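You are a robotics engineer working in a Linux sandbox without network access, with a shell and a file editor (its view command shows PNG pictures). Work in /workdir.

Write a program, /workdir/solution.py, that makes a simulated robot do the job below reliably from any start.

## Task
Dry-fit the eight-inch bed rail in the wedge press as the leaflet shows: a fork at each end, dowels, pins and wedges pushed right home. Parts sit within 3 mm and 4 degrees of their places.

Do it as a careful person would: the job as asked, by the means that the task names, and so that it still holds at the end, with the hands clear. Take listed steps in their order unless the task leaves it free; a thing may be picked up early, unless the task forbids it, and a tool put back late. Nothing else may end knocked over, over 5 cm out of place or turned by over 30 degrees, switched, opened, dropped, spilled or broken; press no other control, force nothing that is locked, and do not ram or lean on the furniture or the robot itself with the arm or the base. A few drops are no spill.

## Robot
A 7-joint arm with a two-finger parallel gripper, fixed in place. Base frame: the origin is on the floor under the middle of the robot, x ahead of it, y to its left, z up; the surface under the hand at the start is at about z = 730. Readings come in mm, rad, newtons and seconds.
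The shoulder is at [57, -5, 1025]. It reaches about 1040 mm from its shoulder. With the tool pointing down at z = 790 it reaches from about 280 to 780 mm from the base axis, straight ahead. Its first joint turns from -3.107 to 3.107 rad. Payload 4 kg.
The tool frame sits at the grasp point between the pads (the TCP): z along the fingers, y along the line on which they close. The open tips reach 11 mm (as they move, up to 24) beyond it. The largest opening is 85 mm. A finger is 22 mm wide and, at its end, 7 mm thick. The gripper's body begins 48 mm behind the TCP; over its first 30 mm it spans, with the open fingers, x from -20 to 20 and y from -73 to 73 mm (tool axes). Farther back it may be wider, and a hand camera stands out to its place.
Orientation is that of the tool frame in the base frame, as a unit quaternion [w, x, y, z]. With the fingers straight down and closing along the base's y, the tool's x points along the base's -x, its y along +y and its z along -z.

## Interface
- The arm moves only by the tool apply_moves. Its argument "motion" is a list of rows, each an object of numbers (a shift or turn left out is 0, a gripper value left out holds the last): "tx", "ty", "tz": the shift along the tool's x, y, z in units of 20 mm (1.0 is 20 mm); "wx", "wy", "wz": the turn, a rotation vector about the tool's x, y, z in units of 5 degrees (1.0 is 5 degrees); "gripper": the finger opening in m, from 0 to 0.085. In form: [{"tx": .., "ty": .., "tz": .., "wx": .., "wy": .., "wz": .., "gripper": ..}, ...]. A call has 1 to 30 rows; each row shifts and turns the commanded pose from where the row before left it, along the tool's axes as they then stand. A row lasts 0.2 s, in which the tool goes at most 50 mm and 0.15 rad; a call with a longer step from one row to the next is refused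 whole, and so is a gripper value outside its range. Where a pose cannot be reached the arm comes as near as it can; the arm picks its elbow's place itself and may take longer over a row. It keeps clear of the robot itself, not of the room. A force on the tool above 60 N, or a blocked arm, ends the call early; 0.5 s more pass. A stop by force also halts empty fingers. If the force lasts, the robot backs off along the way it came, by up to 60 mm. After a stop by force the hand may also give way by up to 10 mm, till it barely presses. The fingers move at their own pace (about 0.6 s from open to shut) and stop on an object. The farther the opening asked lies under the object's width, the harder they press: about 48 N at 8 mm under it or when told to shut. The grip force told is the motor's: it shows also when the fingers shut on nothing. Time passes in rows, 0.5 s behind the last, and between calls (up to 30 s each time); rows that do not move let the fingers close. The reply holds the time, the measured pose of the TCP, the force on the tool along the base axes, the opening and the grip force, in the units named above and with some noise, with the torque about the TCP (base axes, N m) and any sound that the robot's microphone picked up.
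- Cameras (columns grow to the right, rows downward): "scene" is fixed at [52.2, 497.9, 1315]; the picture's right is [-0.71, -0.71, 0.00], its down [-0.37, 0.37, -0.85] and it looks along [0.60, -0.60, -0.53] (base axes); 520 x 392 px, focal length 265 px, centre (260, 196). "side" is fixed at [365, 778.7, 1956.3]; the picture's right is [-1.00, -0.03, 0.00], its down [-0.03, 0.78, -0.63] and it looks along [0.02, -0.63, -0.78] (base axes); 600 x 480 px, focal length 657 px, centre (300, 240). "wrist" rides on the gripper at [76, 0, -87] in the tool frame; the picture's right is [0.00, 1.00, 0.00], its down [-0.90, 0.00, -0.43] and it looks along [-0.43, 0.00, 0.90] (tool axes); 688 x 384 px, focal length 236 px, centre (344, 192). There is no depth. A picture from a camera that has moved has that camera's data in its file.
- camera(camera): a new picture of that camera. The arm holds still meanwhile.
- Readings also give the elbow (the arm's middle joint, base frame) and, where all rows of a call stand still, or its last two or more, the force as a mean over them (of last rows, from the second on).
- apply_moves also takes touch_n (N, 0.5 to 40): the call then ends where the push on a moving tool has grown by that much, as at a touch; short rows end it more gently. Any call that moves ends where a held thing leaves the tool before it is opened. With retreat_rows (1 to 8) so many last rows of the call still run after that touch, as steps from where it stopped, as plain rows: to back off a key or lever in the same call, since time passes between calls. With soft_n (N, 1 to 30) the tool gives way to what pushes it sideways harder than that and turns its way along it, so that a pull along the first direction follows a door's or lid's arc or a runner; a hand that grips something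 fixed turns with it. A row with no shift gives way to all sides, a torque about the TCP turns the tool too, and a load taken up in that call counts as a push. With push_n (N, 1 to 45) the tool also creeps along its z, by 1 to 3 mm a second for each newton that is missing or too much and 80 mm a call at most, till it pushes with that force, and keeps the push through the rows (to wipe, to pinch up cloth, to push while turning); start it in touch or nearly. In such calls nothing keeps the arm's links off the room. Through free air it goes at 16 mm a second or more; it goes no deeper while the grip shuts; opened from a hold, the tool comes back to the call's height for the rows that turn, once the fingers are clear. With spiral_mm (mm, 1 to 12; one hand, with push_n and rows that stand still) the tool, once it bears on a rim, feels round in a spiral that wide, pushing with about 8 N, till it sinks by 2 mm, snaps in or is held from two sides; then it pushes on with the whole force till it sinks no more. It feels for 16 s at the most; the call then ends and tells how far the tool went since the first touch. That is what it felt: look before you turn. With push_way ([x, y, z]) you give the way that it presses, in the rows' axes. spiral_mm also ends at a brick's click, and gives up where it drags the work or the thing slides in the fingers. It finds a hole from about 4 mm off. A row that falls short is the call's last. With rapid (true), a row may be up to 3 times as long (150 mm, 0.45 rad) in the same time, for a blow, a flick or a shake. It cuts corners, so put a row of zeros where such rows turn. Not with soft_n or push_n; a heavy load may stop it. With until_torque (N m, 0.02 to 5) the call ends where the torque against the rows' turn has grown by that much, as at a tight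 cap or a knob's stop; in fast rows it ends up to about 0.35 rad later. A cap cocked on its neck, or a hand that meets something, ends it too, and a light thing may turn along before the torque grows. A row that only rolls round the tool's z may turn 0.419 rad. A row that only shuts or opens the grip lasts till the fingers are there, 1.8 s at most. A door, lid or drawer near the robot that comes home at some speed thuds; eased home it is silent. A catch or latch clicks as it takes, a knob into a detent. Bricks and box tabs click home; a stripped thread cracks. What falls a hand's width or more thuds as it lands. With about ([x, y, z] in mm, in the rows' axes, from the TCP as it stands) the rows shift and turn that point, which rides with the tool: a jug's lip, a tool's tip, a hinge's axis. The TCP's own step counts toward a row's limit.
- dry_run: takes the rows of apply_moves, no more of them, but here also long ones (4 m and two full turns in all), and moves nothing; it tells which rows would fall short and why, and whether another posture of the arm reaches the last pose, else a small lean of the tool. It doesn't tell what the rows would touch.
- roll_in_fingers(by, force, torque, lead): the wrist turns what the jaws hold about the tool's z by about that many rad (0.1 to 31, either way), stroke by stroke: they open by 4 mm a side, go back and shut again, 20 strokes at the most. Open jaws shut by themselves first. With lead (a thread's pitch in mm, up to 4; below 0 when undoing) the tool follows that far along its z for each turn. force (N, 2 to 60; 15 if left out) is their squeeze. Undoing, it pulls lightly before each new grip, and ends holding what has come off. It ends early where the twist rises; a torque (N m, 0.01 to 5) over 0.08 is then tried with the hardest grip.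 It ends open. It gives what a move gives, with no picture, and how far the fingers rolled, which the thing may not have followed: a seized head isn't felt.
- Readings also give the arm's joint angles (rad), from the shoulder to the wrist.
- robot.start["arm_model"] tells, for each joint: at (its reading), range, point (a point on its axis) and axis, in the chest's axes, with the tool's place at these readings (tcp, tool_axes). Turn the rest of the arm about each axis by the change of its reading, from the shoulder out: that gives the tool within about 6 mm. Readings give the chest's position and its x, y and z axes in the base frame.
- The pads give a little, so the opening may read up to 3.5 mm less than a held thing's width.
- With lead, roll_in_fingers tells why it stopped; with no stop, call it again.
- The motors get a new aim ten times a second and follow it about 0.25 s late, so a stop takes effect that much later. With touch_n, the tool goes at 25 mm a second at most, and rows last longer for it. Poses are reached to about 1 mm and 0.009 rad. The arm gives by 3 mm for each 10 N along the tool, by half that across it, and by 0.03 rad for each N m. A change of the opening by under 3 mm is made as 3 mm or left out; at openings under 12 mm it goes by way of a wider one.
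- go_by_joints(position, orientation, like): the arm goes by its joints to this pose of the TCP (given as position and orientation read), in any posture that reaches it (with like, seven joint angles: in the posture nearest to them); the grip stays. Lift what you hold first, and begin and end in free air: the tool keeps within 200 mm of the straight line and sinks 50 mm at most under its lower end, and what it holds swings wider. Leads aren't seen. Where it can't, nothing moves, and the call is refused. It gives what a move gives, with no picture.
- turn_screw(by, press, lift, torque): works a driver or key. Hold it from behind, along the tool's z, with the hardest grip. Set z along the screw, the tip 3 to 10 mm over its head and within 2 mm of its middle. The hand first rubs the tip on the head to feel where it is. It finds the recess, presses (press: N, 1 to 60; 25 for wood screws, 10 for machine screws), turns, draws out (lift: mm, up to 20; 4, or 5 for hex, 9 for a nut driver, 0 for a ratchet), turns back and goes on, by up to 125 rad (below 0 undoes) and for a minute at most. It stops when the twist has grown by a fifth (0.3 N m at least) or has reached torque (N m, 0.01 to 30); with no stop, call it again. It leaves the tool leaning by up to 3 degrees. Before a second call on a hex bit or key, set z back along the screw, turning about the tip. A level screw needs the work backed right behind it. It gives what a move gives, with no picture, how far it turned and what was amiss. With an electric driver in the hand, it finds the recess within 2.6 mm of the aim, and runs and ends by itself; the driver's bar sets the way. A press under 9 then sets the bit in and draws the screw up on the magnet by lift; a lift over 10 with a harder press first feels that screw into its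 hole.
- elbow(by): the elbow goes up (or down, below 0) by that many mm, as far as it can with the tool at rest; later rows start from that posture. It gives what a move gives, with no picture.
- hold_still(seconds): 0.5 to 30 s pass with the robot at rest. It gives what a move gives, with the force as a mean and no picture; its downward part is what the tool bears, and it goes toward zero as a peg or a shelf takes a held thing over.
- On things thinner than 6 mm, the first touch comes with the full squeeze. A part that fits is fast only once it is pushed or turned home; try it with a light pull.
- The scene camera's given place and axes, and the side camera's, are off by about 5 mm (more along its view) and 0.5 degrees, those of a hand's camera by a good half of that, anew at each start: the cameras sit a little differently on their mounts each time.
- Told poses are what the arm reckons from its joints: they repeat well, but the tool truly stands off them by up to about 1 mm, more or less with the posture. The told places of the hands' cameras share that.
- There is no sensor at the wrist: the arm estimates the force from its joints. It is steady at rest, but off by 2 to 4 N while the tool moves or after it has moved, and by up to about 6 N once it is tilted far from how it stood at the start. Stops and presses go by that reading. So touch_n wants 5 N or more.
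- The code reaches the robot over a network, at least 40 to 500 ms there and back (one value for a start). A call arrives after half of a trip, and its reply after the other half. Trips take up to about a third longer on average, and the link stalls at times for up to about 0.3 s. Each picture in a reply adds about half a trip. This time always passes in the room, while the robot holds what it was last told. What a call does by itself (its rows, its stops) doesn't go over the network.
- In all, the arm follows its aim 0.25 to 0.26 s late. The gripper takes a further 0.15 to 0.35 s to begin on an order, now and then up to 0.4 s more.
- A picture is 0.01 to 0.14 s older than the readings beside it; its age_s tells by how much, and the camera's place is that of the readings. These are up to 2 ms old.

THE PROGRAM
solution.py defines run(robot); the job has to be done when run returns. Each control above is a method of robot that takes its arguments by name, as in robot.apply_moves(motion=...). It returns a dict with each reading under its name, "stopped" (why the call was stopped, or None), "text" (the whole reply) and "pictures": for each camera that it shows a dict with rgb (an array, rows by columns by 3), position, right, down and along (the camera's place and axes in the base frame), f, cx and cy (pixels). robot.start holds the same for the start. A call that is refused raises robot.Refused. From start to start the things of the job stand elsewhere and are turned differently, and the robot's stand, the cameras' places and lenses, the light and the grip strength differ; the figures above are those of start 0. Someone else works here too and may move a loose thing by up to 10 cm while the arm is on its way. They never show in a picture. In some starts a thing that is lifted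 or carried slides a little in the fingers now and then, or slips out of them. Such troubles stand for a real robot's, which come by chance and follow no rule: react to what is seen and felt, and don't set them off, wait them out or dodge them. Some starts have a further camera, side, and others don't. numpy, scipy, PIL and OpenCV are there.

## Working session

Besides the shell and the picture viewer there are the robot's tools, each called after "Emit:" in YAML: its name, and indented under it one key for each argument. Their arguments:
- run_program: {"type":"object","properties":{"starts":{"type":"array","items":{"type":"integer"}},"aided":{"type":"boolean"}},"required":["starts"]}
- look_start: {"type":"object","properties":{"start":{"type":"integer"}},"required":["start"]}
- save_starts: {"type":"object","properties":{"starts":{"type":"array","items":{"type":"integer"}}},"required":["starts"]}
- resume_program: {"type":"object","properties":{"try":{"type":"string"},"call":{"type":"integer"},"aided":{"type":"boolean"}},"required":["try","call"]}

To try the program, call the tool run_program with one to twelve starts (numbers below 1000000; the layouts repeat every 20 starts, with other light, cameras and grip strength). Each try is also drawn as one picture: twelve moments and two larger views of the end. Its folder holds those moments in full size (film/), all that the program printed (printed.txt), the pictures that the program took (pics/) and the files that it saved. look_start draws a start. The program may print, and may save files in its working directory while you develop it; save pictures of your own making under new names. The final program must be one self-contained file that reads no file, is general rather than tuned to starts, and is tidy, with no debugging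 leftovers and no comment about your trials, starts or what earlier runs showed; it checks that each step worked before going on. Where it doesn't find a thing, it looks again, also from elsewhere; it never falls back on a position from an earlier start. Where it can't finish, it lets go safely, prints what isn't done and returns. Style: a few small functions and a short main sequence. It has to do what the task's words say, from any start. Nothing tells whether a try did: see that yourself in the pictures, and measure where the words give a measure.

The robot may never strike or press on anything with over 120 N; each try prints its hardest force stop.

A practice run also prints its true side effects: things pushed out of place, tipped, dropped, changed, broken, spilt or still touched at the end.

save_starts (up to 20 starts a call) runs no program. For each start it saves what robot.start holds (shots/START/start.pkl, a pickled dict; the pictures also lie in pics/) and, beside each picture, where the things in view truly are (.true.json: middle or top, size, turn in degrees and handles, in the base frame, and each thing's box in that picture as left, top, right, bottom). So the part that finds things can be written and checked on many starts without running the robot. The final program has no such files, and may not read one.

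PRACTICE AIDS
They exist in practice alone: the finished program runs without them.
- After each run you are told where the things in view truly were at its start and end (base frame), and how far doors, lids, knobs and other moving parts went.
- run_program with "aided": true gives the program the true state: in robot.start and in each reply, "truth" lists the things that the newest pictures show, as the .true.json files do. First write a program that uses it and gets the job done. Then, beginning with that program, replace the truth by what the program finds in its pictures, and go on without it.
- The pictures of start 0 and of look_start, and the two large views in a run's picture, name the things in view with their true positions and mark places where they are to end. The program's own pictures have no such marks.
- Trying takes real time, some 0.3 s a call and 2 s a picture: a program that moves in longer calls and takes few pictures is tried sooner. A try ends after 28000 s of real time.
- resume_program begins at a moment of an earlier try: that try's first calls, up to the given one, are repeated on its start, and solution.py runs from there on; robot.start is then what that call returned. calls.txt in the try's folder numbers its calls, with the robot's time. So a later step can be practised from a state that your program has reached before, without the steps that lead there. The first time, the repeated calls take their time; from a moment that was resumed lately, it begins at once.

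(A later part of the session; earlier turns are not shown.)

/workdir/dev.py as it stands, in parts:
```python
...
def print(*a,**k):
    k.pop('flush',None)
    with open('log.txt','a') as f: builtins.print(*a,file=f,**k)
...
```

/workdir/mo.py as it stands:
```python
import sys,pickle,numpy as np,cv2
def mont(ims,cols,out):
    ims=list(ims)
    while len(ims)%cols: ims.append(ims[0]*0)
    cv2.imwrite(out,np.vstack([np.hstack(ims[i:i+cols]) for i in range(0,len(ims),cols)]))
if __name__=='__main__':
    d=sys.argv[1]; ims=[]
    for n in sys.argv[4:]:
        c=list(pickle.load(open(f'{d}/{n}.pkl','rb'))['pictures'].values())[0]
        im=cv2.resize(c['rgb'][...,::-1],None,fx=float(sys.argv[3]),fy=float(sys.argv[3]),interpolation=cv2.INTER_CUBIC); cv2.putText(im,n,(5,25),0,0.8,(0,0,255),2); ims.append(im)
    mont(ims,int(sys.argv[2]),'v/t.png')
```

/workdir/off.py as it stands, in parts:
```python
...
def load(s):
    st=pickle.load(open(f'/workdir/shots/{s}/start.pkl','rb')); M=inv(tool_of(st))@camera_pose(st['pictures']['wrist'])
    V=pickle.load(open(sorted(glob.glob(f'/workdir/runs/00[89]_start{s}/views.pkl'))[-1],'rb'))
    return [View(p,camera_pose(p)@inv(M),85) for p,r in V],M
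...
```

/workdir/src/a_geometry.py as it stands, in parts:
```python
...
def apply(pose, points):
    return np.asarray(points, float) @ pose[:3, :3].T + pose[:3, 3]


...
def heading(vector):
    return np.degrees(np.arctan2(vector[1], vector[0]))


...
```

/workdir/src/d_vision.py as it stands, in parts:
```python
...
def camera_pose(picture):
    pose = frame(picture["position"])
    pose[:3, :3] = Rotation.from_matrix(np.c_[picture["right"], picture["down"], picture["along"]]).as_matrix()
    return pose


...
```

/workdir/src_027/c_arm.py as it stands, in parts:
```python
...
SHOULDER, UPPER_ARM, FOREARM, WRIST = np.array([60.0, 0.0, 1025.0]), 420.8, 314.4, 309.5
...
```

```bash
cd /workdir && ls shots | head -50; python - <<'E'
import pickle,glob,numpy as np
np.set_printoptions(precision=2,suppress=True,linewidth=200)
for s in sorted(glob.glob('shots/*/start.pkl'),key=lambda x:int(x.split('/')[1])):
    d=pickle.load(open(s,'rb')); print(s.split('/')[1],np.array(d['position']),np.array(d['orientation']),np.array(d['joint angles']),np.array(d['elbow']))
E
```

```text
0
1
10
11
12
13
14
15
16
17
18
19
2
3
4
5
6
7
8
9
0 [ 360.7 -324.5 1143.3] [ 0.  0.  1. -0.] [-0.58  0.31  0.38  1.18 -0.12  1.66 -2.21] [ 167.9  -77.  1424.1]
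1 [ -78.7 -367.7 1087.5] [ 0.  0.  1. -0.] [-1.93  0.19  0.01  1.51 -0.01  1.44 -1.21] [  27.   -74.2 1438. ]
2 [ 406.5 -214.9 1136.2] [0. 0. 1. 0.] [-0.28  0.23  0.37  1.32 -0.08  1.61 -2.5 ] [ 151.   -32.7 1434. ]
3 [ 274.4 -257.  1206.3] [0. 0. 1. 0.] [-0.43  0.06  0.5   1.29 -0.03  1.8  -2.22] [  84.2  -18.1 1445.1]
4 [-103.8 -361.8 1155.2] [ 0.  0.  1. -0.] [-1.76  0.2   0.32  1.29 -0.06  1.66 -1.07] [  38.9  -82.1 1437. ]
5 [ 202.8 -317.4 1191.3] [ 0. -0.  1.  0.] [-0.85  0.09  0.35  1.3  -0.03  1.75 -1.95] [  82.   -33.2 1444.1]
6 [ 373.1   49.8 1128.1] [0. 0. 1. 0.] [-1.03  0.45 -1.77  1.56  0.45  1.66  2.43] [ 140.1 -159.2 1405.9]
7 [ 374.1   44.5 1211. ] [0. 0. 1. 0.] [ 2.06 -0.43  1.25  1.33  0.44  1.92  2.46] [ 149.1 -145.9 1410. ]
8 [ 178.8 -330.8 1150. ] [0. 0. 1. 0.] [-1.21  0.09  0.02  1.43 -0.    1.62 -1.91] [  68.   -36.9 1444.2]
9 [ 138.3 -350.4 1117.1] [0. 0. 1. 0.] [-1.35  0.11  0.    1.52  0.    1.52 -1.79] [  64.   -44.8 1443. ]
10 [ 280.1 -250.2 1143.8] [0. 0. 1. 0.] [-0.82  0.04  0.03  1.5  -0.    1.6  -2.29] [  68.9  -18.2 1444.9]
11 [ 182.3 -328.8 1111.8] [0. 0. 1. 0.] [-1.19  0.09  0.03  1.55 -0.    1.5  -1.92] [  69.   -37.1 1444.1]
12 [  26.5 -375.2 1166.7] [ 0.  0.  1. -0.] [-1.32  0.15  0.43  1.32 -0.06  1.68 -1.41] [  71.   -65.1 1440.2]
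13 [ 357.  -118.3 1165.2] [0. 0. 1. 0.] [-0.25  0.01  0.14  1.47 -0.    1.66 -2.76] [  64.9   -7.  1445.9]
14 [ 443.6 -120.9 1119.9] [0. 0. 1. 0.] [ 0.    0.21  0.4   1.4  -0.08  1.55 -2.75] [ 150.9   -5.9 1436. ]
15 [ 208.7 -313.3 1131.6] [0. 0. 1. 0.] [-1.13  0.08  0.    1.5   0.    1.56 -2.01] [  68.9  -30.9 1443.9]
16 [ 366.    87.2 1145.7] [0. 0. 1. 0.] [ 2.04 -0.36  1.31  1.56  0.35  1.67  2.43] [ 132.9 -121.  1421.1]
17 [ 184.9 -327.8 1130.1] [0. 0. 1. 0.] [-1.21  0.09  0.    1.5   0.    1.56 -1.93] [  68.1  -35.9 1444. ]
18 [ 376.    -4.1 1155.6] [0. 0. 1. 0.] [-2.03 -0.52 -1.2   1.48 -0.5   1.83 -2.4 ] [ 146.   196.  1386.8]
19 [ 442.1 -127.8 1133.5] [ 0.  0.  1. -0.] [ 0.11  0.22  0.58  1.35 -0.12  1.6  -2.69] [ 156.2    4.  1433.9]
```

View /workdir/runs/029_start127/film.png

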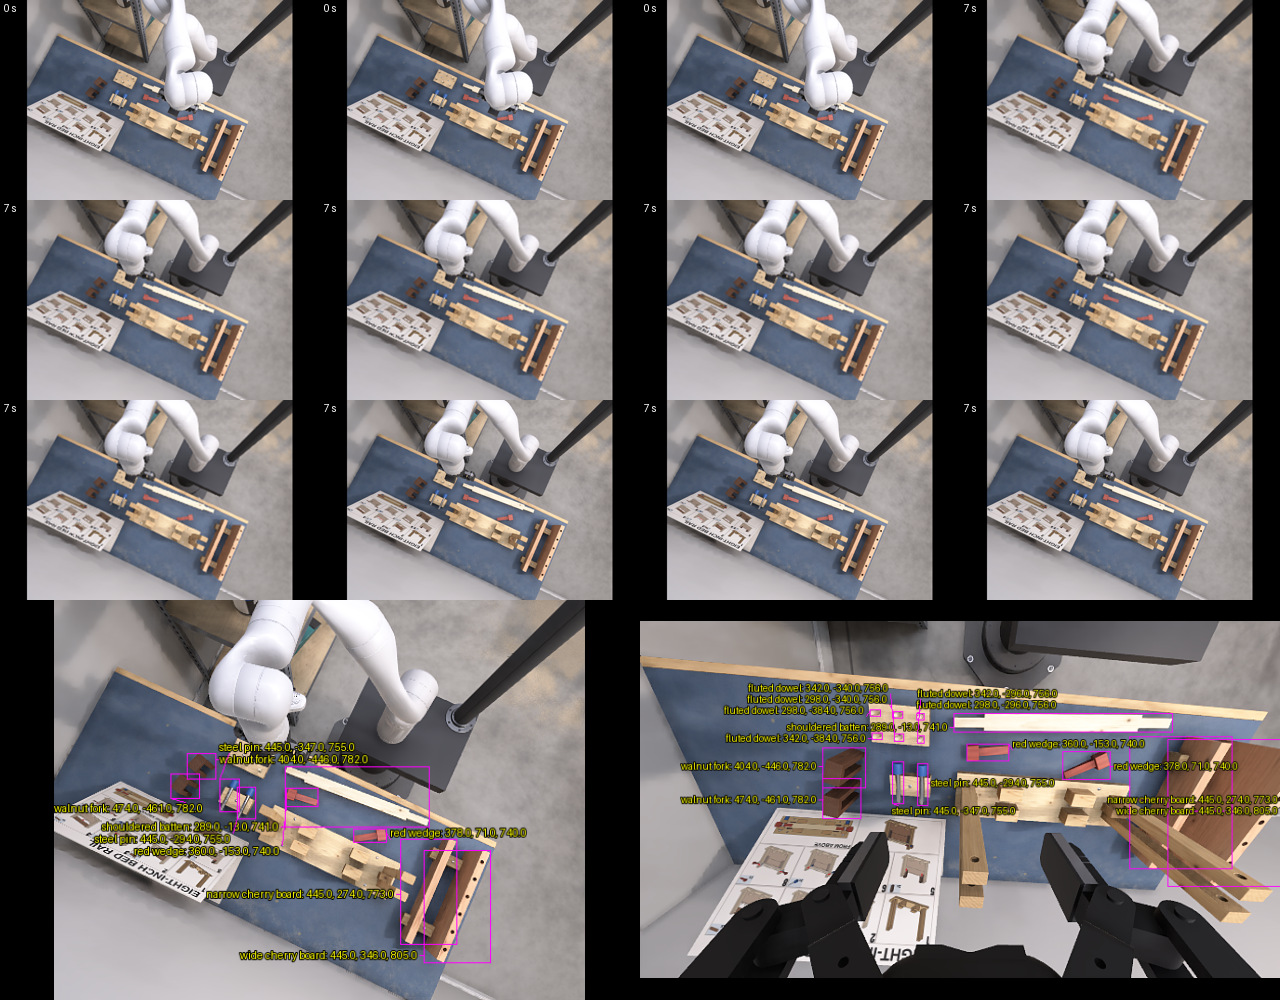

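```bash
cd /workdir && grep -n "go_by_joints\|like" src_027/*.py src_026/*.py | head; grep -n "def survey" -A32 src_027/*.py | cut -c1-200; ls runs | awk -F_start '{print $2}' | sort -n | uniq -c | tr '\n' ' '; echo; grep -l ELBOW runs/*/log.txt
```

```text
src_027/d_vision.py:33:        """Offset and sharpness of the likeliest edge on the normal through each pixel."""
src_027/d_vision.py:136:    def likeness(self, view, colour):
src_027/d_vision.py:159:            layers = np.dstack([mask * (1 - self.likeness(view, thing.colour)), mask])
src_027/d_vision.py:202:        """Set the thing to its likeliest pose on the ground. Gives the merit of that pose."""
src_026/d_vision.py:39:        """Offset and sharpness of the likeliest edge on the normal through each pixel."""
src_026/d_vision.py:124:    def likeness(self, view, colour):
src_026/d_vision.py:147:            layers = np.dstack([mask * (1 - self.likeness(view, thing.colour)), mask])
src_026/d_vision.py:190:        """Set the thing to its likeliest pose on the ground. Gives the merit of that pose."""
src_027/f_job.py:118:    def survey(self):
src_027/f_job.py-119-        """Find the press, calibrate the camera on it and find the other things round it."""
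src_027/f_job.py-120-        sight, press = self.sight, self.press
src_027/f_job.py-121-        views = self.views_from([from_polar(angle, 380, BENCH_Z + 400, angle - 90, 15) for angle in (-80, -40, 0, 40)])
src_027/f_job.py-122-        sight.balance(views)
src_027/f_job.py-123-        sight.search(press, views, shift(350, -150, BENCH_Z), (450, 600))
src_027/f_job.py-124-        if press.pose[:2, 1] @ (press.centre - SHOULDER)[:2] > 0:
src_027/f_job.py-125-            press.pose = press.pose @ spin(z=180)
src_027/f_job.py-126-        stands = [polar(press.pose @ tool_pose(place, yaw, tilt)) for place, yaw, tilt in (
src_027/f_job.py-127-            ((330, 40, 380), 0, 20), ((130, 0, 370), 0, 0), ((-130, 0, 370), 0, 0), ((0, 60, 370), -90, 0),
src_027/f_job.py-128-            ((130, 0, 370), 180, 0), ((-130, 0, 370), 180, 20), ((-380, 60, 350), 180, 10))]
src_027/f_job.py-129-        views += self.views_from([from_polar(angle, np.clip(r, 330, 560), *rest) for angle, r, *rest in stands])
src_027/f_job.py-130-        press.pose[2, 3] = BENCH_Z
src_027/f_job.py-131-        sight.refine(press, views, (10, 10, 0.03, 0.2, 0.2, 5), (10, 8, 6, 5, 4, 3, 2.5, 1.5, 1.5), (3, 0.4))
src_027/f_job.py-132-        sight.clarity = sight.merit(press, views)
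src_027/f_job.py-133-        if sight.clarity < 0.5:
src_027/f_job.py-134-            raise Trouble("the press is not found")
src_027/f_job.py-135-        self.surveyed = True
src_027/f_job.py-136-        self.room += [Thing("bench", BENCH_AND_WALL, pose=press.pose), Thing("rack", RACK, pose=press.pose)]
src_027/f_job.py-137-        sight.best_of(self.leaflet, views, [press.pose @ shift(x, -80) for x in range(-520, -300, 12)])
src_027/f_job.py-138-        for thing in [self.block, self.cradle] + [part for part in self.parts if part.name != "dowel"]:
src_027/f_job.py-139-            merit = sight.search(thing, views, press.pose @ shift(-50), (600, 300))
src_027/f_job.py-140-            print("  found", thing.name, round(merit, 2), unframe(inv(press.pose) @ thing.pose)) #D
src_027/f_job.py-141-            self.block.hides_others = self.cradle.hides_others = False
src_027/f_job.py-142-        for dowel, place in zip(self.loose("dowel"), DOWEL_SEATS):
src_027/f_job.py-143-            dowel.pose = self.block.pose @ frame(place)
src_027/f_job.py-144-
src_027/f_job.py-145-    def confirm(self, part, view, ends=True):
src_027/f_job.py-146-        """Refit a part where it was seen last. The ends of a long one may be out of view."""
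src_027/f_job.py-147-        before = part.pose
src_027/f_job.py-148-        self.sight.refine(part, [view], (10 if ends else 0.1, 10, 0.3, 0.03, 0.03, 10))
src_027/f_job.py-149-        merit = min(self.sight.merit(part, [view], axis) for axis in (None, 0 if ends and part.long else None))
src_027/f_job.py-150-        print("   sees", self.arm.robot.n, part.name, round(merit, 2), unframe(inv(before) @ part.pose)) #D
     16 0       2 1       1 2       1 3       1 4       1 5       1 6       1 7       1 8       1 9       1 10       1 11       1 12       1 13       1 14       1 15       1 16       1 17       1 18       1 19       4 21       2 26       3 34       3 37       2 100       1 101       2 102       1 103       1 105       2 108       1 109       1 111       1 112       1 115       2 117       1 118       1 120       1 122       1 124       1 125       1 126       1 127       1 130       1 133 
runs/027_start100/log.txt
runs/027_start102/log.txt
runs/027_start108/log.txt
runs/027_start117/log.txt
runs/028_start120/log.txt
runs/028_start122/log.txt
runs/028_start124/log.txt
runs/028_start125/log.txt
runs/029_start126/log.txt
runs/029_start127/log.txt
runs/029_start130/log.txt
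runs/029_start133/log.txt
```

```bash
cd /workdir && for r in runs/*_start6 runs/*_start7 runs/*_start16 runs/*_start18 runs/*_start26 runs/*_start118 runs/*_start126; do echo $r; grep -E "ELBOW|   ->|TEXT" $r/log.txt | grep -v "click\|thud" | cut -c1-220 | head -8; done
```

```text
runs/008_start6
runs/008_start7
runs/009_start16
runs/009_start18
runs/020_start26
runs/022_start26
runs/026_start118
runs/029_start126
  ELBOW 24 111.89053090696433 [-0.096, 0.55, 0.981, 1.236, -0.351, 1.431, -0.585]
   -> 14.579779060150297 [-0.52, 0.44, 0.19, 1.216, 0.058, 1.382, -0.897]
  ELBOW 28 76.09412479719137 [0.527, 0.801, -0.559, 0.949, 0.394, 1.48, 0.59]
   -> 10.200823061227704 [0.738, 0.742, -0.031, 0.958, 0.023, 1.442, 0.799]
  ELBOW 66 55.77962078302817 [0.41, 0.45, 0.487, 1.665, -0.23, 1.084, 0.14]
   -> 17.348129946704496 [0.208, 0.429, 0.19, 1.655, -0.087, 1.066, 0.005]
  ELBOW 69 67.89933697622132 [-0.504, 0.639, 0.475, 1.585, -0.321, 1.354, 0.023]
   -> 42.392689703527935 [-0.602, 0.618, 0.314, 1.58, -0.243, 1.332, -0.059]grep: runs/008_start6/log.txt: No such file or directory
grep: runs/008_start7/log.txt: No such file or directory
grep: runs/009_start16/log.txt: No such file or directory
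grep: runs/009_start18/log.txt: No such file or directory
grep: runs/020_start26/log.txt: No such file or directory
grep: runs/022_start26/log.txt: No such file or directory
grep: runs/026_start118/log.txt: No such file or directory
```

```bash
cd /workdir && sed -n '/DROP 65/,/find 121/p' runs/029_start130/log.txt | cut -c1-250; sed -n 84,101p runs/029_start130/calls.txt; echo; sed -n '/find 86/,/TROUBLE 99/p;/find 202/,/TROUBLE 215/p' runs/029_start133/log.txt | cut -c1-250
```

```text
  DROP 65 dowel [-253.46  150.9   353.29]
  TROUBLE 65 dropped 0.0
Trying again: dropped.
   TRUE off 69 dowel [-52.59  34.74 -21.27] 121.0 90 [729.0, 740.0]
   TRUE off 71 dowel [-52.59  34.74 -21.27] 121.0 90 [729.0, 740.0]
   TRUE off 73 dowel [-52.59  34.74 -21.27] 121.0 90 [729.0, 740.0]
   TRUE off 75 dowel [-52.59  34.74 -21.27] 121.0 90 [729.0, 740.0]
   flat [(np.float64(0.63), array([-246.,  176.,    4.])), (np.float64(0.51), array([-113.,  219.,    1.])), (np.float64(0.42), array([-216.,  219.,    2.]))]
  ELBOW 82 105.52084247899 [-0.574, 0.576, 0.698, 2.025, -0.55, 0.735, -0.276]
   -> 44.83602102719768 [-0.822, 0.513, 0.339, 2.014, -0.271, 0.656, -0.553]
  find 85 dowel 0.91 0.3 [-245.9   176.28    4.62] [-1.  0.  0.]
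  find truth [(array([-246.,  177.,    5.]), 90)]
  hold dowel 30.5 [-119.87  -20.02    0.06] 24
  ELBOW 86 107.9938653048775 [-0.602, 0.625, 0.688, 1.925, -0.555, 0.789, -1.859]
   -> 42.84205502632829 [-0.852, 0.56, 0.314, 1.916, -0.26, 0.703, -2.142]
   sees 89 dowel 0.74 [ 0.39 -0.33 -0.    0.   -0.   -0.36]
   sees 91 dowel 0.86 [0.19 0.03 0.01 0.   0.   0.11]
  shut 9.6 71.0 [ 0.  -1.3  0.3]
   true held 97 dowel [0.69 0.34 0.06] tilt 0
   grip 97 dowel 0.1 [-0.    0.07 -0.04  0.    0.   -0.  ] 9.6
  TEXT 98 joints allow a turn about the tool's z of: [2.967, -5.061] | stopped in row 6: the held thing left the tool; the commanded pose is now the measured one [-1.21  0.59 -0.05  1.52 -0.18  1.18 -0.85]
  TROUBLE 98 the arm was stopped on its way: stopped in row 6: the held thing left the tool; the commanded pose is now the measured one 0.0
Trying again: the arm was stopped on its way: stopped in row 6: the held thing left the tool; the commanded pose is now the measured one.
   TRUE off 103 dowel [-1.68 43.74 -0.28] -45.0 0 [734.0, 778.0]
  ELBOW 103 68.95539090211672 [-1.419, 0.323, -0.682, 1.504, 0.202, 1.389, 2.035]
   -> 35.3245528425578 [-1.189, 0.274, -0.351, 1.511, 0.093, 1.375, 2.142]
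   TRUE off 106 dowel [-1.68 43.74 -0.28] -45.0 0 [734.0, 778.0]
   TRUE off 108 dowel [-1.68 43.74 -0.28] -45.0 0 [734.0, 778.0]
   TRUE off 110 dowel [-1.68 43.74 -0.28] -45.0 0 [734.0, 778.0]
   flat [(np.float64(0.81), array([-281.,  125.,   26.])), (np.float64(0.54), array([-105.,  219.,    1.])), (np.float64(0.49), array([-280.,  124.,   39.]))]
  ELBOW 110 53.136962728620006 [-0.66, 0.281, 0.686, 1.539, -0.176, 1.388, -2.044]
   -> 53.136962728620006 [-0.66, 0.281, 0.686, 1.539, -0.176, 1.388, -2.044]
  ELBOW 118 81.13389334512745 [-0.632, 0.592, 0.555, 1.817, -0.405, 0.846, -0.436]
   -> 56.611764535846596 [-0.728, 0.569, 0.408, 1.813, -0.298, 0.819, -0.536]
  find 121 dowel 0.77 -7.0 [-280.74  124.84   25.54] [-0. -0.  1.]
84 216.5 s apply_moves
85 216.7 s camera
86 221.8 s apply_moves
87 223.5 s elbow
88 228.7 s apply_moves
89 228.9 s camera
90 231.8 s apply_moves
91 231.9 s camera
92 234.5 s apply_moves
93 236.2 s apply_moves
94 236.4 s camera
95 237.6 s apply_moves
96 238.4 s apply_moves
97 238.6 s camera
98 241.5 s apply_moves
99 245.5 s apply_moves
100 247.2 s apply_moves
101 253.9 s apply_moves

  find 86 dowel 0.9 1.3 [-248.98  144.21    5.63] [-1.  0. -0.]
  find truth [(array([-249.,  144.,    5.]), 90)]
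  hold dowel 30.5 [-120.05  -20.04    0.07] 24
  ELBOW 87 125.22275980886091 [-0.323, 0.656, 0.768, 1.906, -0.609, 0.831, -1.808]
   -> 21.043666760317475 [-0.721, 0.559, 0.169, 1.89, -0.136, 0.705, -2.257]
   sees 90 dowel 0.74 [-0.09 -0.16 -0.    0.   -0.   -0.08]
   sees 92 dowel 0.89 [-0.21  0.15  0.01  0.    0.    0.15]
  shut 9.7 54.9 [ 0.3 -1.2  0.5]
   true held 98 dowel [ 0.1  -0.62 -0.49] tilt 0
   grip 98 dowel 0.7 [-0.   -0.67 -0.02  0.    0.   -0.  ] 9.7
  TEXT 99 joints allow a turn about the tool's z of: [2.967, -4.014] | heard: thud | stopped in row 24: the held thing left the tool; the commanded pose is now the measured one [-0.99  0.34 -0.37  1.27  0.12  1.56 -0.33]
  TROUBLE 99 the arm was stopped on its way: stopped in row 24: the held thing left the tool; the commanded pose is now the measured one 0.0
  find 202 dowel 0.63 -2.2 [-380.69  163.2    18.48] [-1. -0.  0.]
  find truth [(array([-210.,   43.,   16.]), 53)]
  hold dowel 31.6 [ 89.92 -20.    -0.08] 24
  ELBOW 203 81.11214283845943 [-0.745, 0.766, 0.506, 1.538, -0.426, 0.951, -2.04]
   -> 60.262663691586155 [-0.812, 0.749, 0.391, 1.534, -0.33, 0.927, -2.117]
   TRUE off 207 dowel [41.47 66.81 11.28] -114.0 53 [728.0, 764.0]
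   sees 207 dowel 0.54 [ 0.41 -0.02  0.   -0.    0.    0.01]
  ELBOW 207 103.97106907992925 [-1.41, 0.51, -0.696, 1.923, 0.892, 0.749, 1.733]
   -> 37.335593807562816 [-1.096, 0.422, -0.248, 1.936, 0.597, 0.602, 1.988]
   TRUE off 210 dowel [41.47 66.81 11.28] -114.0 53 [728.0, 764.0]
   sees 210 dowel 0.8 [ 0.25 -0.11  0.01 -0.   -0.   -0.2 ]
  shut 9.7 54.7 [-1.9  0.2  0.5]
   TRUE off 213 dowel [41.47 66.81 11.28] -114.0 53 [728.0, 764.0]
  TEXT 215 joints allow a turn about the tool's z of: [6.283, -1.571] | stopped in row 1: the held thing left the tool; the commanded pose is now the measured one [-1.03  0.58 -0.12  1.98  0.75  0.4   1.83]
  TROUBLE 215 the arm was stopped on its way: stopped in row 1: the held thing left the tool; the commanded pose is now the measured one 0.0
```

View /workdir/runs/029_start133/film.png

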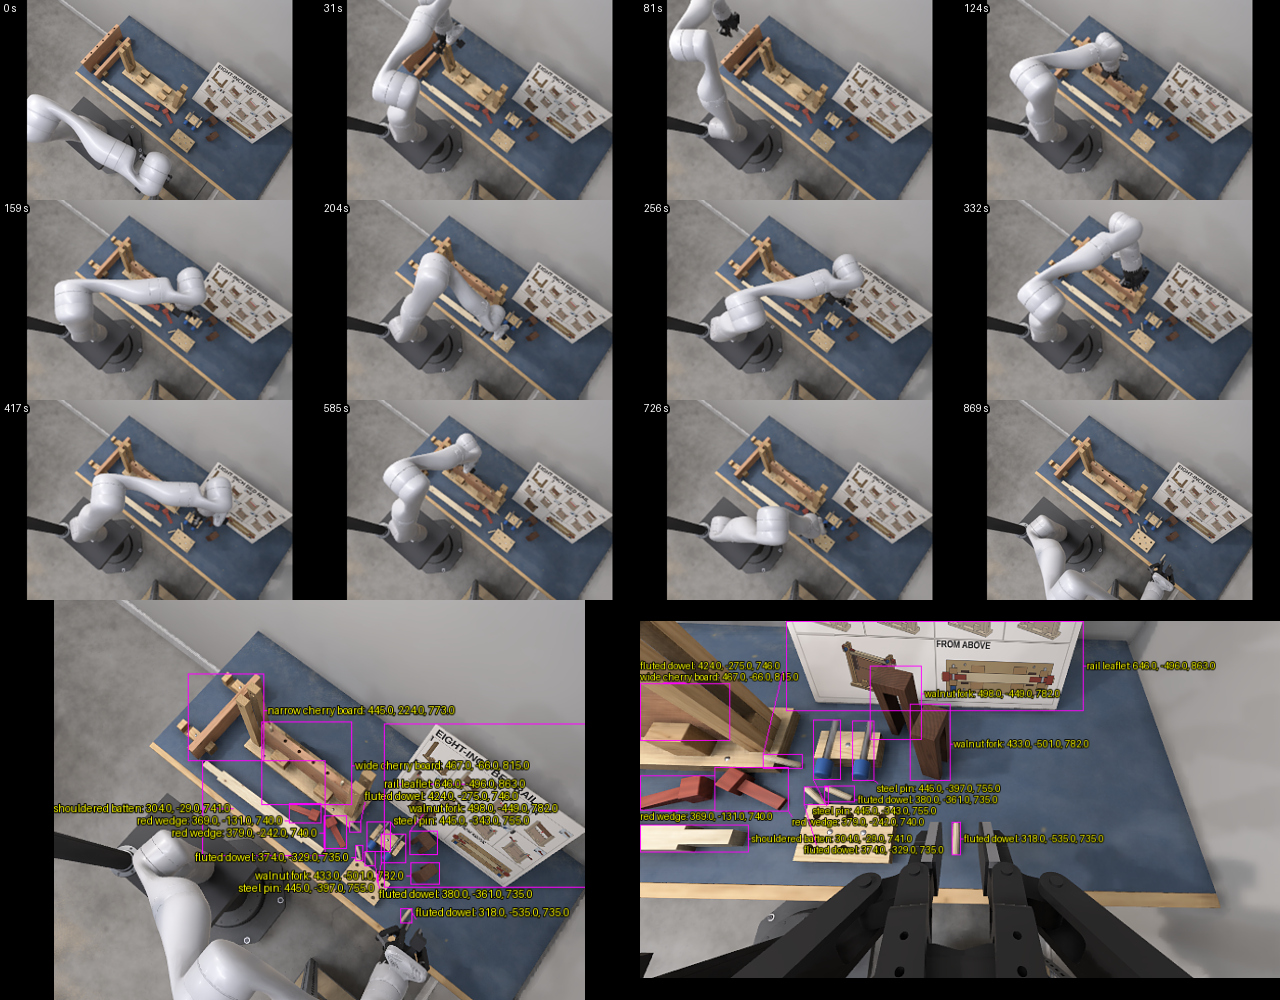

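```bash
cd /workdir && grep -E "TEXT (36|37|38)" runs/029_start133/log.txt | cut -c1-300; grep "hold dowel" runs/029_start133/log.txt | tail -3; python - <<'E'
import cv2,glob
from mo import mont
ims=[]
for s in range(20):
    f=glob.glob(f'shots/{s}/pics/*scene.png')[0]; im=cv2.imread(f); im=cv2.resize(im,(400,300)); cv2.putText(im,str(s),(5,25),0,0.8,(0,0,255),2); ims.append(im)
mont(ims,4,'v/t.png')
E
```

```text
  TEXT 361 joints allow a turn about the tool's z of: [5.061, -2.967] | the forearm leant on something, up to 97 N | stops so far: 1 | stopped in row 6: the arm was blocked; the commanded pose is now the measured one [-2.18  1.02 -1.23  1.74  0.7   0.53  0.51]
  TEXT 366 joints allow a turn about the tool's z of: [5.411, -2.269] | the forearm leant on something, up to 53 N | hardest press of base, trunk or arm so far: 44 N | stops so far: 2 | stopped in row 9: the arm was blocked (forearm on something outside); the commanded pose is now the measured one [
  TEXT 370 joints allow a turn about the tool's z of: [5.411, -2.269] | the forearm leant on something, up to 55 N | hardest press of base, trunk or arm so far: 51 N | stops so far: 3 | stopped in row 9: the arm was blocked (forearm on something outside); the commanded pose is now the measured one [
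  TEXT 374 joints allow a turn about the tool's z of: [5.411, -2.269] | the forearm leant on something, up to 48 N | hardest press of base, trunk or arm so far: 51 N | stops so far: 4 | stopped in row 8: the arm was blocked; the commanded pose is now the measured one [-1.7   0.8  -0.19  1.51 -0.8   
  TEXT 378 joints allow a turn about the tool's z of: [5.411, -2.269] | the forearm leant on something, up to 57 N | hardest press of base, trunk or arm so far: 51 N | stops so far: 5 | stopped in row 8: the arm was blocked (forearm on something outside); the commanded pose is now the measured one [
  TEXT 382 joints allow a turn about the tool's z of: [5.411, -2.269] | the forearm leant on something, up to 63 N | hardest press of base, trunk or arm so far: 59 N | stops so far: 6 | stopped in row 8: the arm was blocked; the commanded pose is now the measured one [-1.7   0.81 -0.2   1.49 -0.79  
  TEXT 383 joints allow a turn about the tool's z of: [5.236, -2.269] | the forearm leant on something, up to 23 N | hardest press of base, trunk or arm so far: 59 N | stops so far: 7 | stopped in row 5: the arm was blocked; the commanded pose is now the measured one [-1.71  0.77 -0.19  1.48 -0.79  
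  hold dowel 38.2 [-0.96 45.    0.  ] 22
  hold dowel 38.2 [-0.79 45.    0.  ] 22
  hold dowel 38.3 [-0.85 45.    0.  ] 22
```

View /workdir/v/t.png

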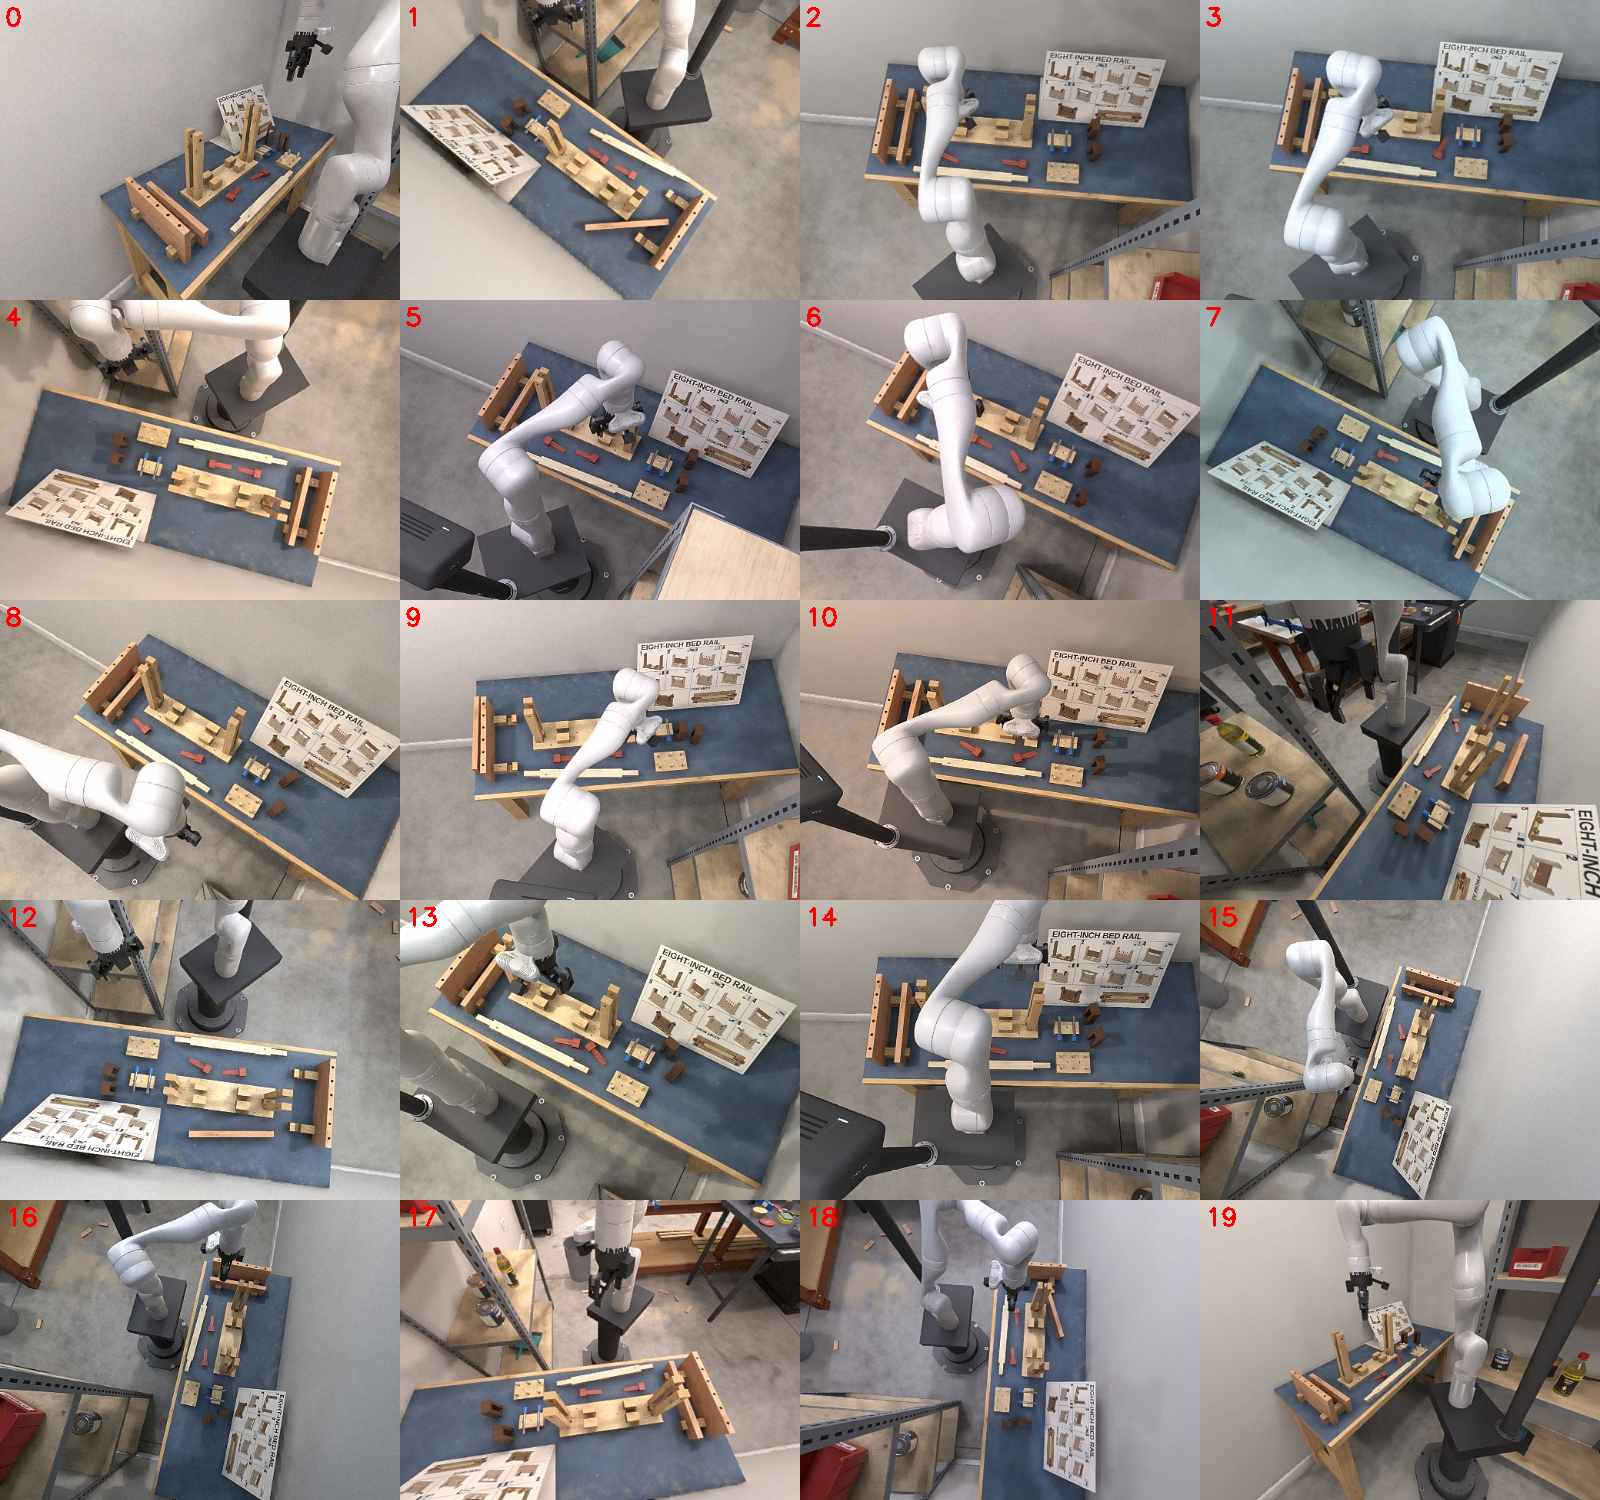

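```bash
cd /workdir && python - <<'E'
import pickle,glob,numpy as np,json
d=pickle.load(open('fitted.pkl','rb')); print(type(d), list(d)[:3] if hasattr(d,'keys') else d[:1])
print(json.load(open(glob.glob('shots/12/pics/*scene.true.json')[0])))
E
ls shots/12/pics; ls runs | grep -E "02[2-9]"
```

```text
<class 'dict'> [0, 1, 2]
{'time_s': 0.0, 'things': [{'name': 'wide cherry board', 'centre': [701.0, -70.0, 805.0], 'size': [300.0, 20.0, 133.0], 'yaw': -45.0, 'tilt': 0, 'foot_top_z': [738.0, 871.0], 'box': [405, 207, 437, 324]}, {'name': 'narrow cherry board', 'centre': [587.0, -400.0, 765.0], 'size': [300.0, 20.0, 70.0], 'yaw': -127.0, 'tilt': 0, 'foot_top_z': [730.0, 800.0], 'box': [246, 301, 356, 310]}, {'name': 'shouldered batten', 'centre': [331.0, -194.0, 741.0], 'size': [436.0, 32.0, 22.0], 'yaw': -135.0, 'tilt': 0, 'foot_top_z': [730.0, 752.0], 'box': [227, 178, 373, 205]}, {'name': 'walnut fork', 'centre': [138.0, -610.0, 782.0], 'size': [30.0, 46.0, 104.0], 'yaw': -142.0, 'tilt': 0, 'foot_top_z': [730.0, 834.0], 'box': [132, 211, 157, 233]}, {'name': 'steel pin', 'centre': [249.0, -522.0, 755.0], 'size': [22.0, 96.0, 22.0], 'yaw': -135.0, 'tilt': 5, 'foot_top_z': [743.0, 767.0], 'box': [190, 219, 200, 252]}, {'name': 'red wedge', 'centre': [418.0, -246.0, 740.0], 'size': [91.0, 32.0, 20.0], 'yaw': 54.0, 'tilt': 0, 'foot_top_z': [730.0, 750.0], 'box': [288, 219, 320, 231]}, {'name': 'walnut fork', 'centre': [189.0, -656.0, 782.0], 'size': [30.0, 46.0, 104.0], 'yaw': -133.0, 'tilt': 0, 'foot_top_z': [730.0, 834.0], 'box': [130, 237, 153, 256]}, {'name': 'steel pin', 'centre': [211.0, -560.0, 755.0], 'size': [22.0, 96.0, 22.0], 'yaw': -135.0, 'tilt': 5, 'foot_top_z': [743.0, 767.0], 'box': [172, 217, 182, 250]}, {'name': 'red wedge', 'centre': [316.0, -333.0, 740.0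], 'size': [91.0, 32.0, 20.0], 'yaw': 24.0, 'tilt': 0, 'foot_top_z': [730.0, 750.0], 'box': [245, 207, 276, 228]}, {'name': 'fluted dowel', 'centre': [143.0, -420.0, 756.0], 'size': [10.0, 10.0, 44.0], 'yaw': -135.0, 'tilt': 0, 'foot_top_z': [734.0, 778.0]}, {'name': 'fluted dowel', 'centre': [112.0, -451.0, 756.0], 'size': [10.0, 10.0, 44.0], 'yaw': -135.0, 'tilt': 0, 'foot_top_z': [734.0, 778.0]}, {'name': 'fluted dowel', 'centre': [81.0, -482.0, 756.0], 'size': [10.0, 10.0, 44.0], 'yaw': -135.0, 'tilt': 0, 'foot_top_z': [734.0, 778.0]}, {'name': 'fluted dowel', 'centre': [174.0, -451.0, 756.0], 'size': [10.0, 10.0, 44.0], 'yaw': -135.0, 'tilt': 0, 'foot_top_z': [734.0, 778.0]}, {'name': 'fluted dowel', 'centre': [143.0, -482.0, 756.0], 'size': [10.0, 10.0, 44.0], 'yaw': -135.0, 'tilt': 0, 'foot_top_z': [734.0, 778.0]}, {'name': 'fluted dowel', 'centre': [112.0, -513.0, 756.0], 'size': [10.0, 10.0, 44.0], 'yaw': -135.0, 'tilt': 0, 'foot_top_z': [734.0, 778.0]}]}
000_scene.json
000_scene.png
000_scene.true.json
000_side.json
000_side.png
000_side.true.json
000_wrist.json
000_wrist.png
000_wrist.true.json
022_start21
022_start26
022_start34
022_start37
023_start21
024_start21
025_start34
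026_start100
026_start101
026_start102
026_start103
026_start105
026_start108
026_start109
026_start111
026_start112
026_start115
026_start117
026_start118
027_start100
027_start102
027_start108
027_start117
028_start120
028_start122
028_start124
028_start125
029_start126
029_start127
029_start130
029_start133
```

```bash
cd /workdir && cat > o30.py <<'E'
import glob,pickle,sys
for f in sorted(glob.glob('/workdir/src/*.py')): exec(open(f).read())
from mo import mont
np.set_printoptions(precision=1,suppress=True,linewidth=200)
F=pickle.load(open('fitted.pkl','rb')); print(type(F[0]), list(F[0])[:5] if hasattr(F[0],'keys') else F[0])
E
python o30.py
```

```text
<class 'tuple'> (array([[  0. ,  -0.9,  -0.4,  75.8],
       [  1. ,  -0. ,   0. ,  -1.7],
       [ -0. ,  -0.4,   0.9, -88.3],
       [  0. ,   0. ,   0. ,   1. ]]), [('press', array([[  0. ,  -1. ,   0. , 466.3],
       [  1. ,   0. ,  -0. , -64.7],
       [  0. ,   0. ,   1. , 729.2],
       [  0. ,   0. ,   0. ,   1. ]])), ('block', array([[   0. ,   -1. ,    0. ,  319. ],
       [   1. ,    0. ,    0. , -389.7],
       [  -0. ,    0. ,    1. ,  729.4],
       [   0. ,    0. ,    0. ,    1. ]])), ('cradle', array([[   0. ,   -1. ,   -0. ,  449.1],
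       [   1. ,    0. ,    0. , -370. ],
       [  -0. ,   -0. ,    1. ,  729.1],
       [   0. ,    0. ,    0. ,    1. ]])), ('wide cherry board', array([[  1. ,   0. ,   0. , 444.8],
       [ -0. ,   1. ,  -0. , 296.2],
       [ -0. ,   0. ,   1. , 738.3],
       [  0. ,   0. ,   0. ,   1. ]])), ('narrow cherry board', array([[  1. ,   0. ,   0. , 444.7],
       [ -0. ,   1. ,  -0. , 224.6],
       [ -0. ,   0. ,   1. , 737.3],
       [  0. ,   0. ,   0. ,   1. ]])), ('shouldered batten', array([[  0. ,   1. ,   0. , 267.3],
       [ -1. ,   0. ,  -0. , -84.8],
       [ -0. ,  -0. ,   1. , 729.4],
       [  0. ,   0. ,   0. ,   1. ]])), ('walnut fork', array([[  -0.6,   -0.8,   -0. ,  395.2],
       [   0.8,   -0.6,    0. , -468.3],
       [  -0. ,    0. ,    1. ,  729.4],
       [   0. ,    0. ,    0. ,    1. ]])), ('steel pin', array([[  -1. ,    0.1,   -0. ,  419.5],
       [  -0.1,   -1. ,    0. , -344.8],
       [  -0. ,    0. ,    1. ,  755. ],
       [   0. ,    0. ,    0. ,    1. ]])), ('red wedge', array([[ -0.1,  -1. ,  -0. , 367.4],
       [  1. ,  -0.1,   0. ,   0.5],
       [ -0. ,  -0. ,   1. , 729.7],
       [  0. ,   0. ,   0. ,   1. ]])), ('walnut fork', array([[   0.4,    0.9,    0. ,  483. ],
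       [  -0.9,    0.4,    0. , -496.6],
       [   0. ,   -0. ,    1. ,  728.7],
       [   0. ,    0. ,    0. ,    1. ]])), ('steel pin', array([[  -1. ,    0. ,    0. ,  419.3],
       [  -0. ,   -1. ,   -0. , -397.7],
       [   0. ,   -0. ,    1. ,  754.8],
       [   0. ,    0. ,    0. ,    1. ]])), ('red wedge', array([[  -0.3,    0.9,   -0. ,  353.7],
       [  -0.9,   -0.3,   -0. , -210. ],
       [  -0. ,    0. ,    1. ,  729.5],
       [   0. ,    0. ,    0. ,    1. ]])), ('fluted dowel', array([[  -0. ,    1. ,   -0. ,  297.2],
       [  -1. ,   -0. ,    0. , -346. ],
       [   0. ,    0. ,    1. ,  734. ],
       [   0. ,    0. ,    0. ,    1. ]])), ('fluted dowel', array([[  -0. ,    1. ,   -0. ,  297.3],
       [  -1. ,   -0. ,    0. , -390.1],
       [   0. ,    0. ,    1. ,  734. ],
       [   0. ,    0. ,    0. ,    1. ]])), ('fluted dowel', array([[   0. ,    1. ,   -0. ,  296.9],
       [  -1. ,    0. ,    0. , -434. ],
       [   0. ,    0. ,    1. ,  733.9],
       [   0. ,    0. ,    0. ,    1. ]])), ('fluted dowel', array([[   0. ,    1. ,    0. ,  341.2],
       [  -1. ,    0. ,    0. , -346.1],
       [   0. ,   -0. ,    1. ,  733.9],
       [   0. ,    0. ,    0. ,    1. ]])), ('fluted dowel', array([[   0. ,    1. ,    0. ,  341.8],
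       [  -1. ,    0. ,    0. , -389.9],
       [   0. ,   -0. ,    1. ,  733.9],
       [   0. ,    0. ,    0. ,    1. ]])), ('fluted dowel', array([[   0. ,    1. ,   -0. ,  341. ],
       [  -1. ,    0. ,    0. , -433.2],
       [   0. ,    0. ,    1. ,  733.9],
       [   0. ,    0. ,    0. ,    1. ]]))])
```

```bash
cd /workdir && cat > o30.py <<'E'
import glob,pickle,sys
for f in sorted(glob.glob('/workdir/src/*.py')): exec(open(f).read())
from mo import mont
np.set_printoptions(precision=0,suppress=True,linewidth=200)
F=pickle.load(open('fitted.pkl','rb'))
ims=[]
for s in range(20):
    P=F[s][1][0][1]; d=pickle.load(open(f'shots/{s}/start.pkl','rb'))
    print(s,'shoulder',apply(inv(P),SHOULDER),'tool',apply(inv(P),d['position']),'yaw',round(heading(P[:3,0])),list(d['pictures']))
    if s in (1,4,7,12,15,16,17,18,11):
        p=d['pictures']['scene']; C=inv(camera_pose(p))
        xs,ys=np.meshgrid(np.arange(400,-1200,-3.),np.arange(-300,1300,3.))
        q=apply(C@P,np.dstack([xs,ys,np.full(xs.shape,-730.)])); px=(q[...,:2]/np.maximum(q[...,2:],1)*p['f']+(p['cx'],p['cy'])).astype(np.float32)
        im=cv2.remap(p['rgb'][...,::-1].copy(),px,None,cv2.INTER_CUBIC)
        for x in range(200,-1200,-200): cv2.line(im,(int((400-x)/3),0),(int((400-x)/3),600),(0,255,0),1); cv2.putText(im,str(x),(int((400-x)/3),40),0,0.4,(0,255,255),1)
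        for y in range(-200,1300,200): cv2.line(im,(0,int((y+300)/3)),(600,int((y+300)/3)),(0,255,0),1); cv2.putText(im,str(y),(0,int((y+300)/3)),0,0.4,(0,255,255),1)
        cv2.putText(im,str(s),(5,20),0,0.8,(0,0,255),2); ims.append(im)
mont(ims,3,'v/t.png')
E
python o30.py
```

```text
0 shoulder [ 65. 407. 295.] tool [-259.  106.  414.] yaw 90 ['scene', 'wrist', 'side']
1 shoulder [  7. 424. 297.] tool [-350.  262.  360.] yaw 45 ['scene', 'wrist', 'side']
2 shoulder [-43. 524. 296.] tool [ 51. 127. 408.] yaw 45 ['scene', 'wrist', 'side']
3 shoulder [ 57. 524. 295.] tool [ 27. 191. 477.] yaw 45 ['scene', 'wrist', 'side']
4 shoulder [  7. 425. 296.] tool [-364.  285.  427.] yaw 45 ['scene', 'wrist', 'side']
5 shoulder [-43. 475. 295.] tool [-166.  150.  461.] yaw 45 ['scene', 'wrist', 'side']
6 shoulder [-35. 457. 296.] tool [ 15. 144. 399.] yaw 90 ['scene', 'wrist', 'side']
7 shoulder [ 15. 407. 296.] tool [ 60.  93. 481.] yaw 90 ['scene', 'wrist', 'side']
8 shoulder [116. 507. 295.] tool [-214.  388.  421.] yaw 90 ['scene', 'wrist', 'side']
9 shoulder [ 58. 475. 296.] tool [-134.  171.  389.] yaw 45 ['scene', 'wrist', 'side']
10 shoulder [115. 357. 297.] tool [-135.  137.  416.] yaw 90 ['scene', 'wrist', 'side']
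11 shoulder [ 15. 407. 295.] tool [-314.  284.  382.] yaw 90 ['scene', 'wrist', 'side']
12 shoulder [-42. 525. 297.] tool [-332.  283.  439.] yaw 45 ['scene', 'wrist', 'side']
13 shoulder [ 64. 407. 296.] tool [-54. 110. 437.] yaw 90 ['scene', 'wrist', 'side']
14 shoulder [ 15. 357. 295.] tool [-105.  -27.  390.] yaw 90 ['scene', 'wrist', 'side']
15 shoulder [ 65. 357. 297.] tool [-248.  208.  404.] yaw 90 ['scene', 'wrist', 'side']
16 shoulder [ 65. 407. 295.] tool [152. 101. 417.] yaw 90 ['scene', 'wrist', 'side']
17 shoulder [158. 574. 295.] tool [ 14. 254. 401.] yaw 45 ['scene', 'wrist', 'side']
18 shoulder [ 65. 456. 292.] tool [ 61. 140. 423.] yaw 90 ['scene', 'wrist', 'side']
19 shoulder [-43. 525. 297.] tool [137. 164. 404.] yaw 45 ['scene', 'wrist', 'side']
```

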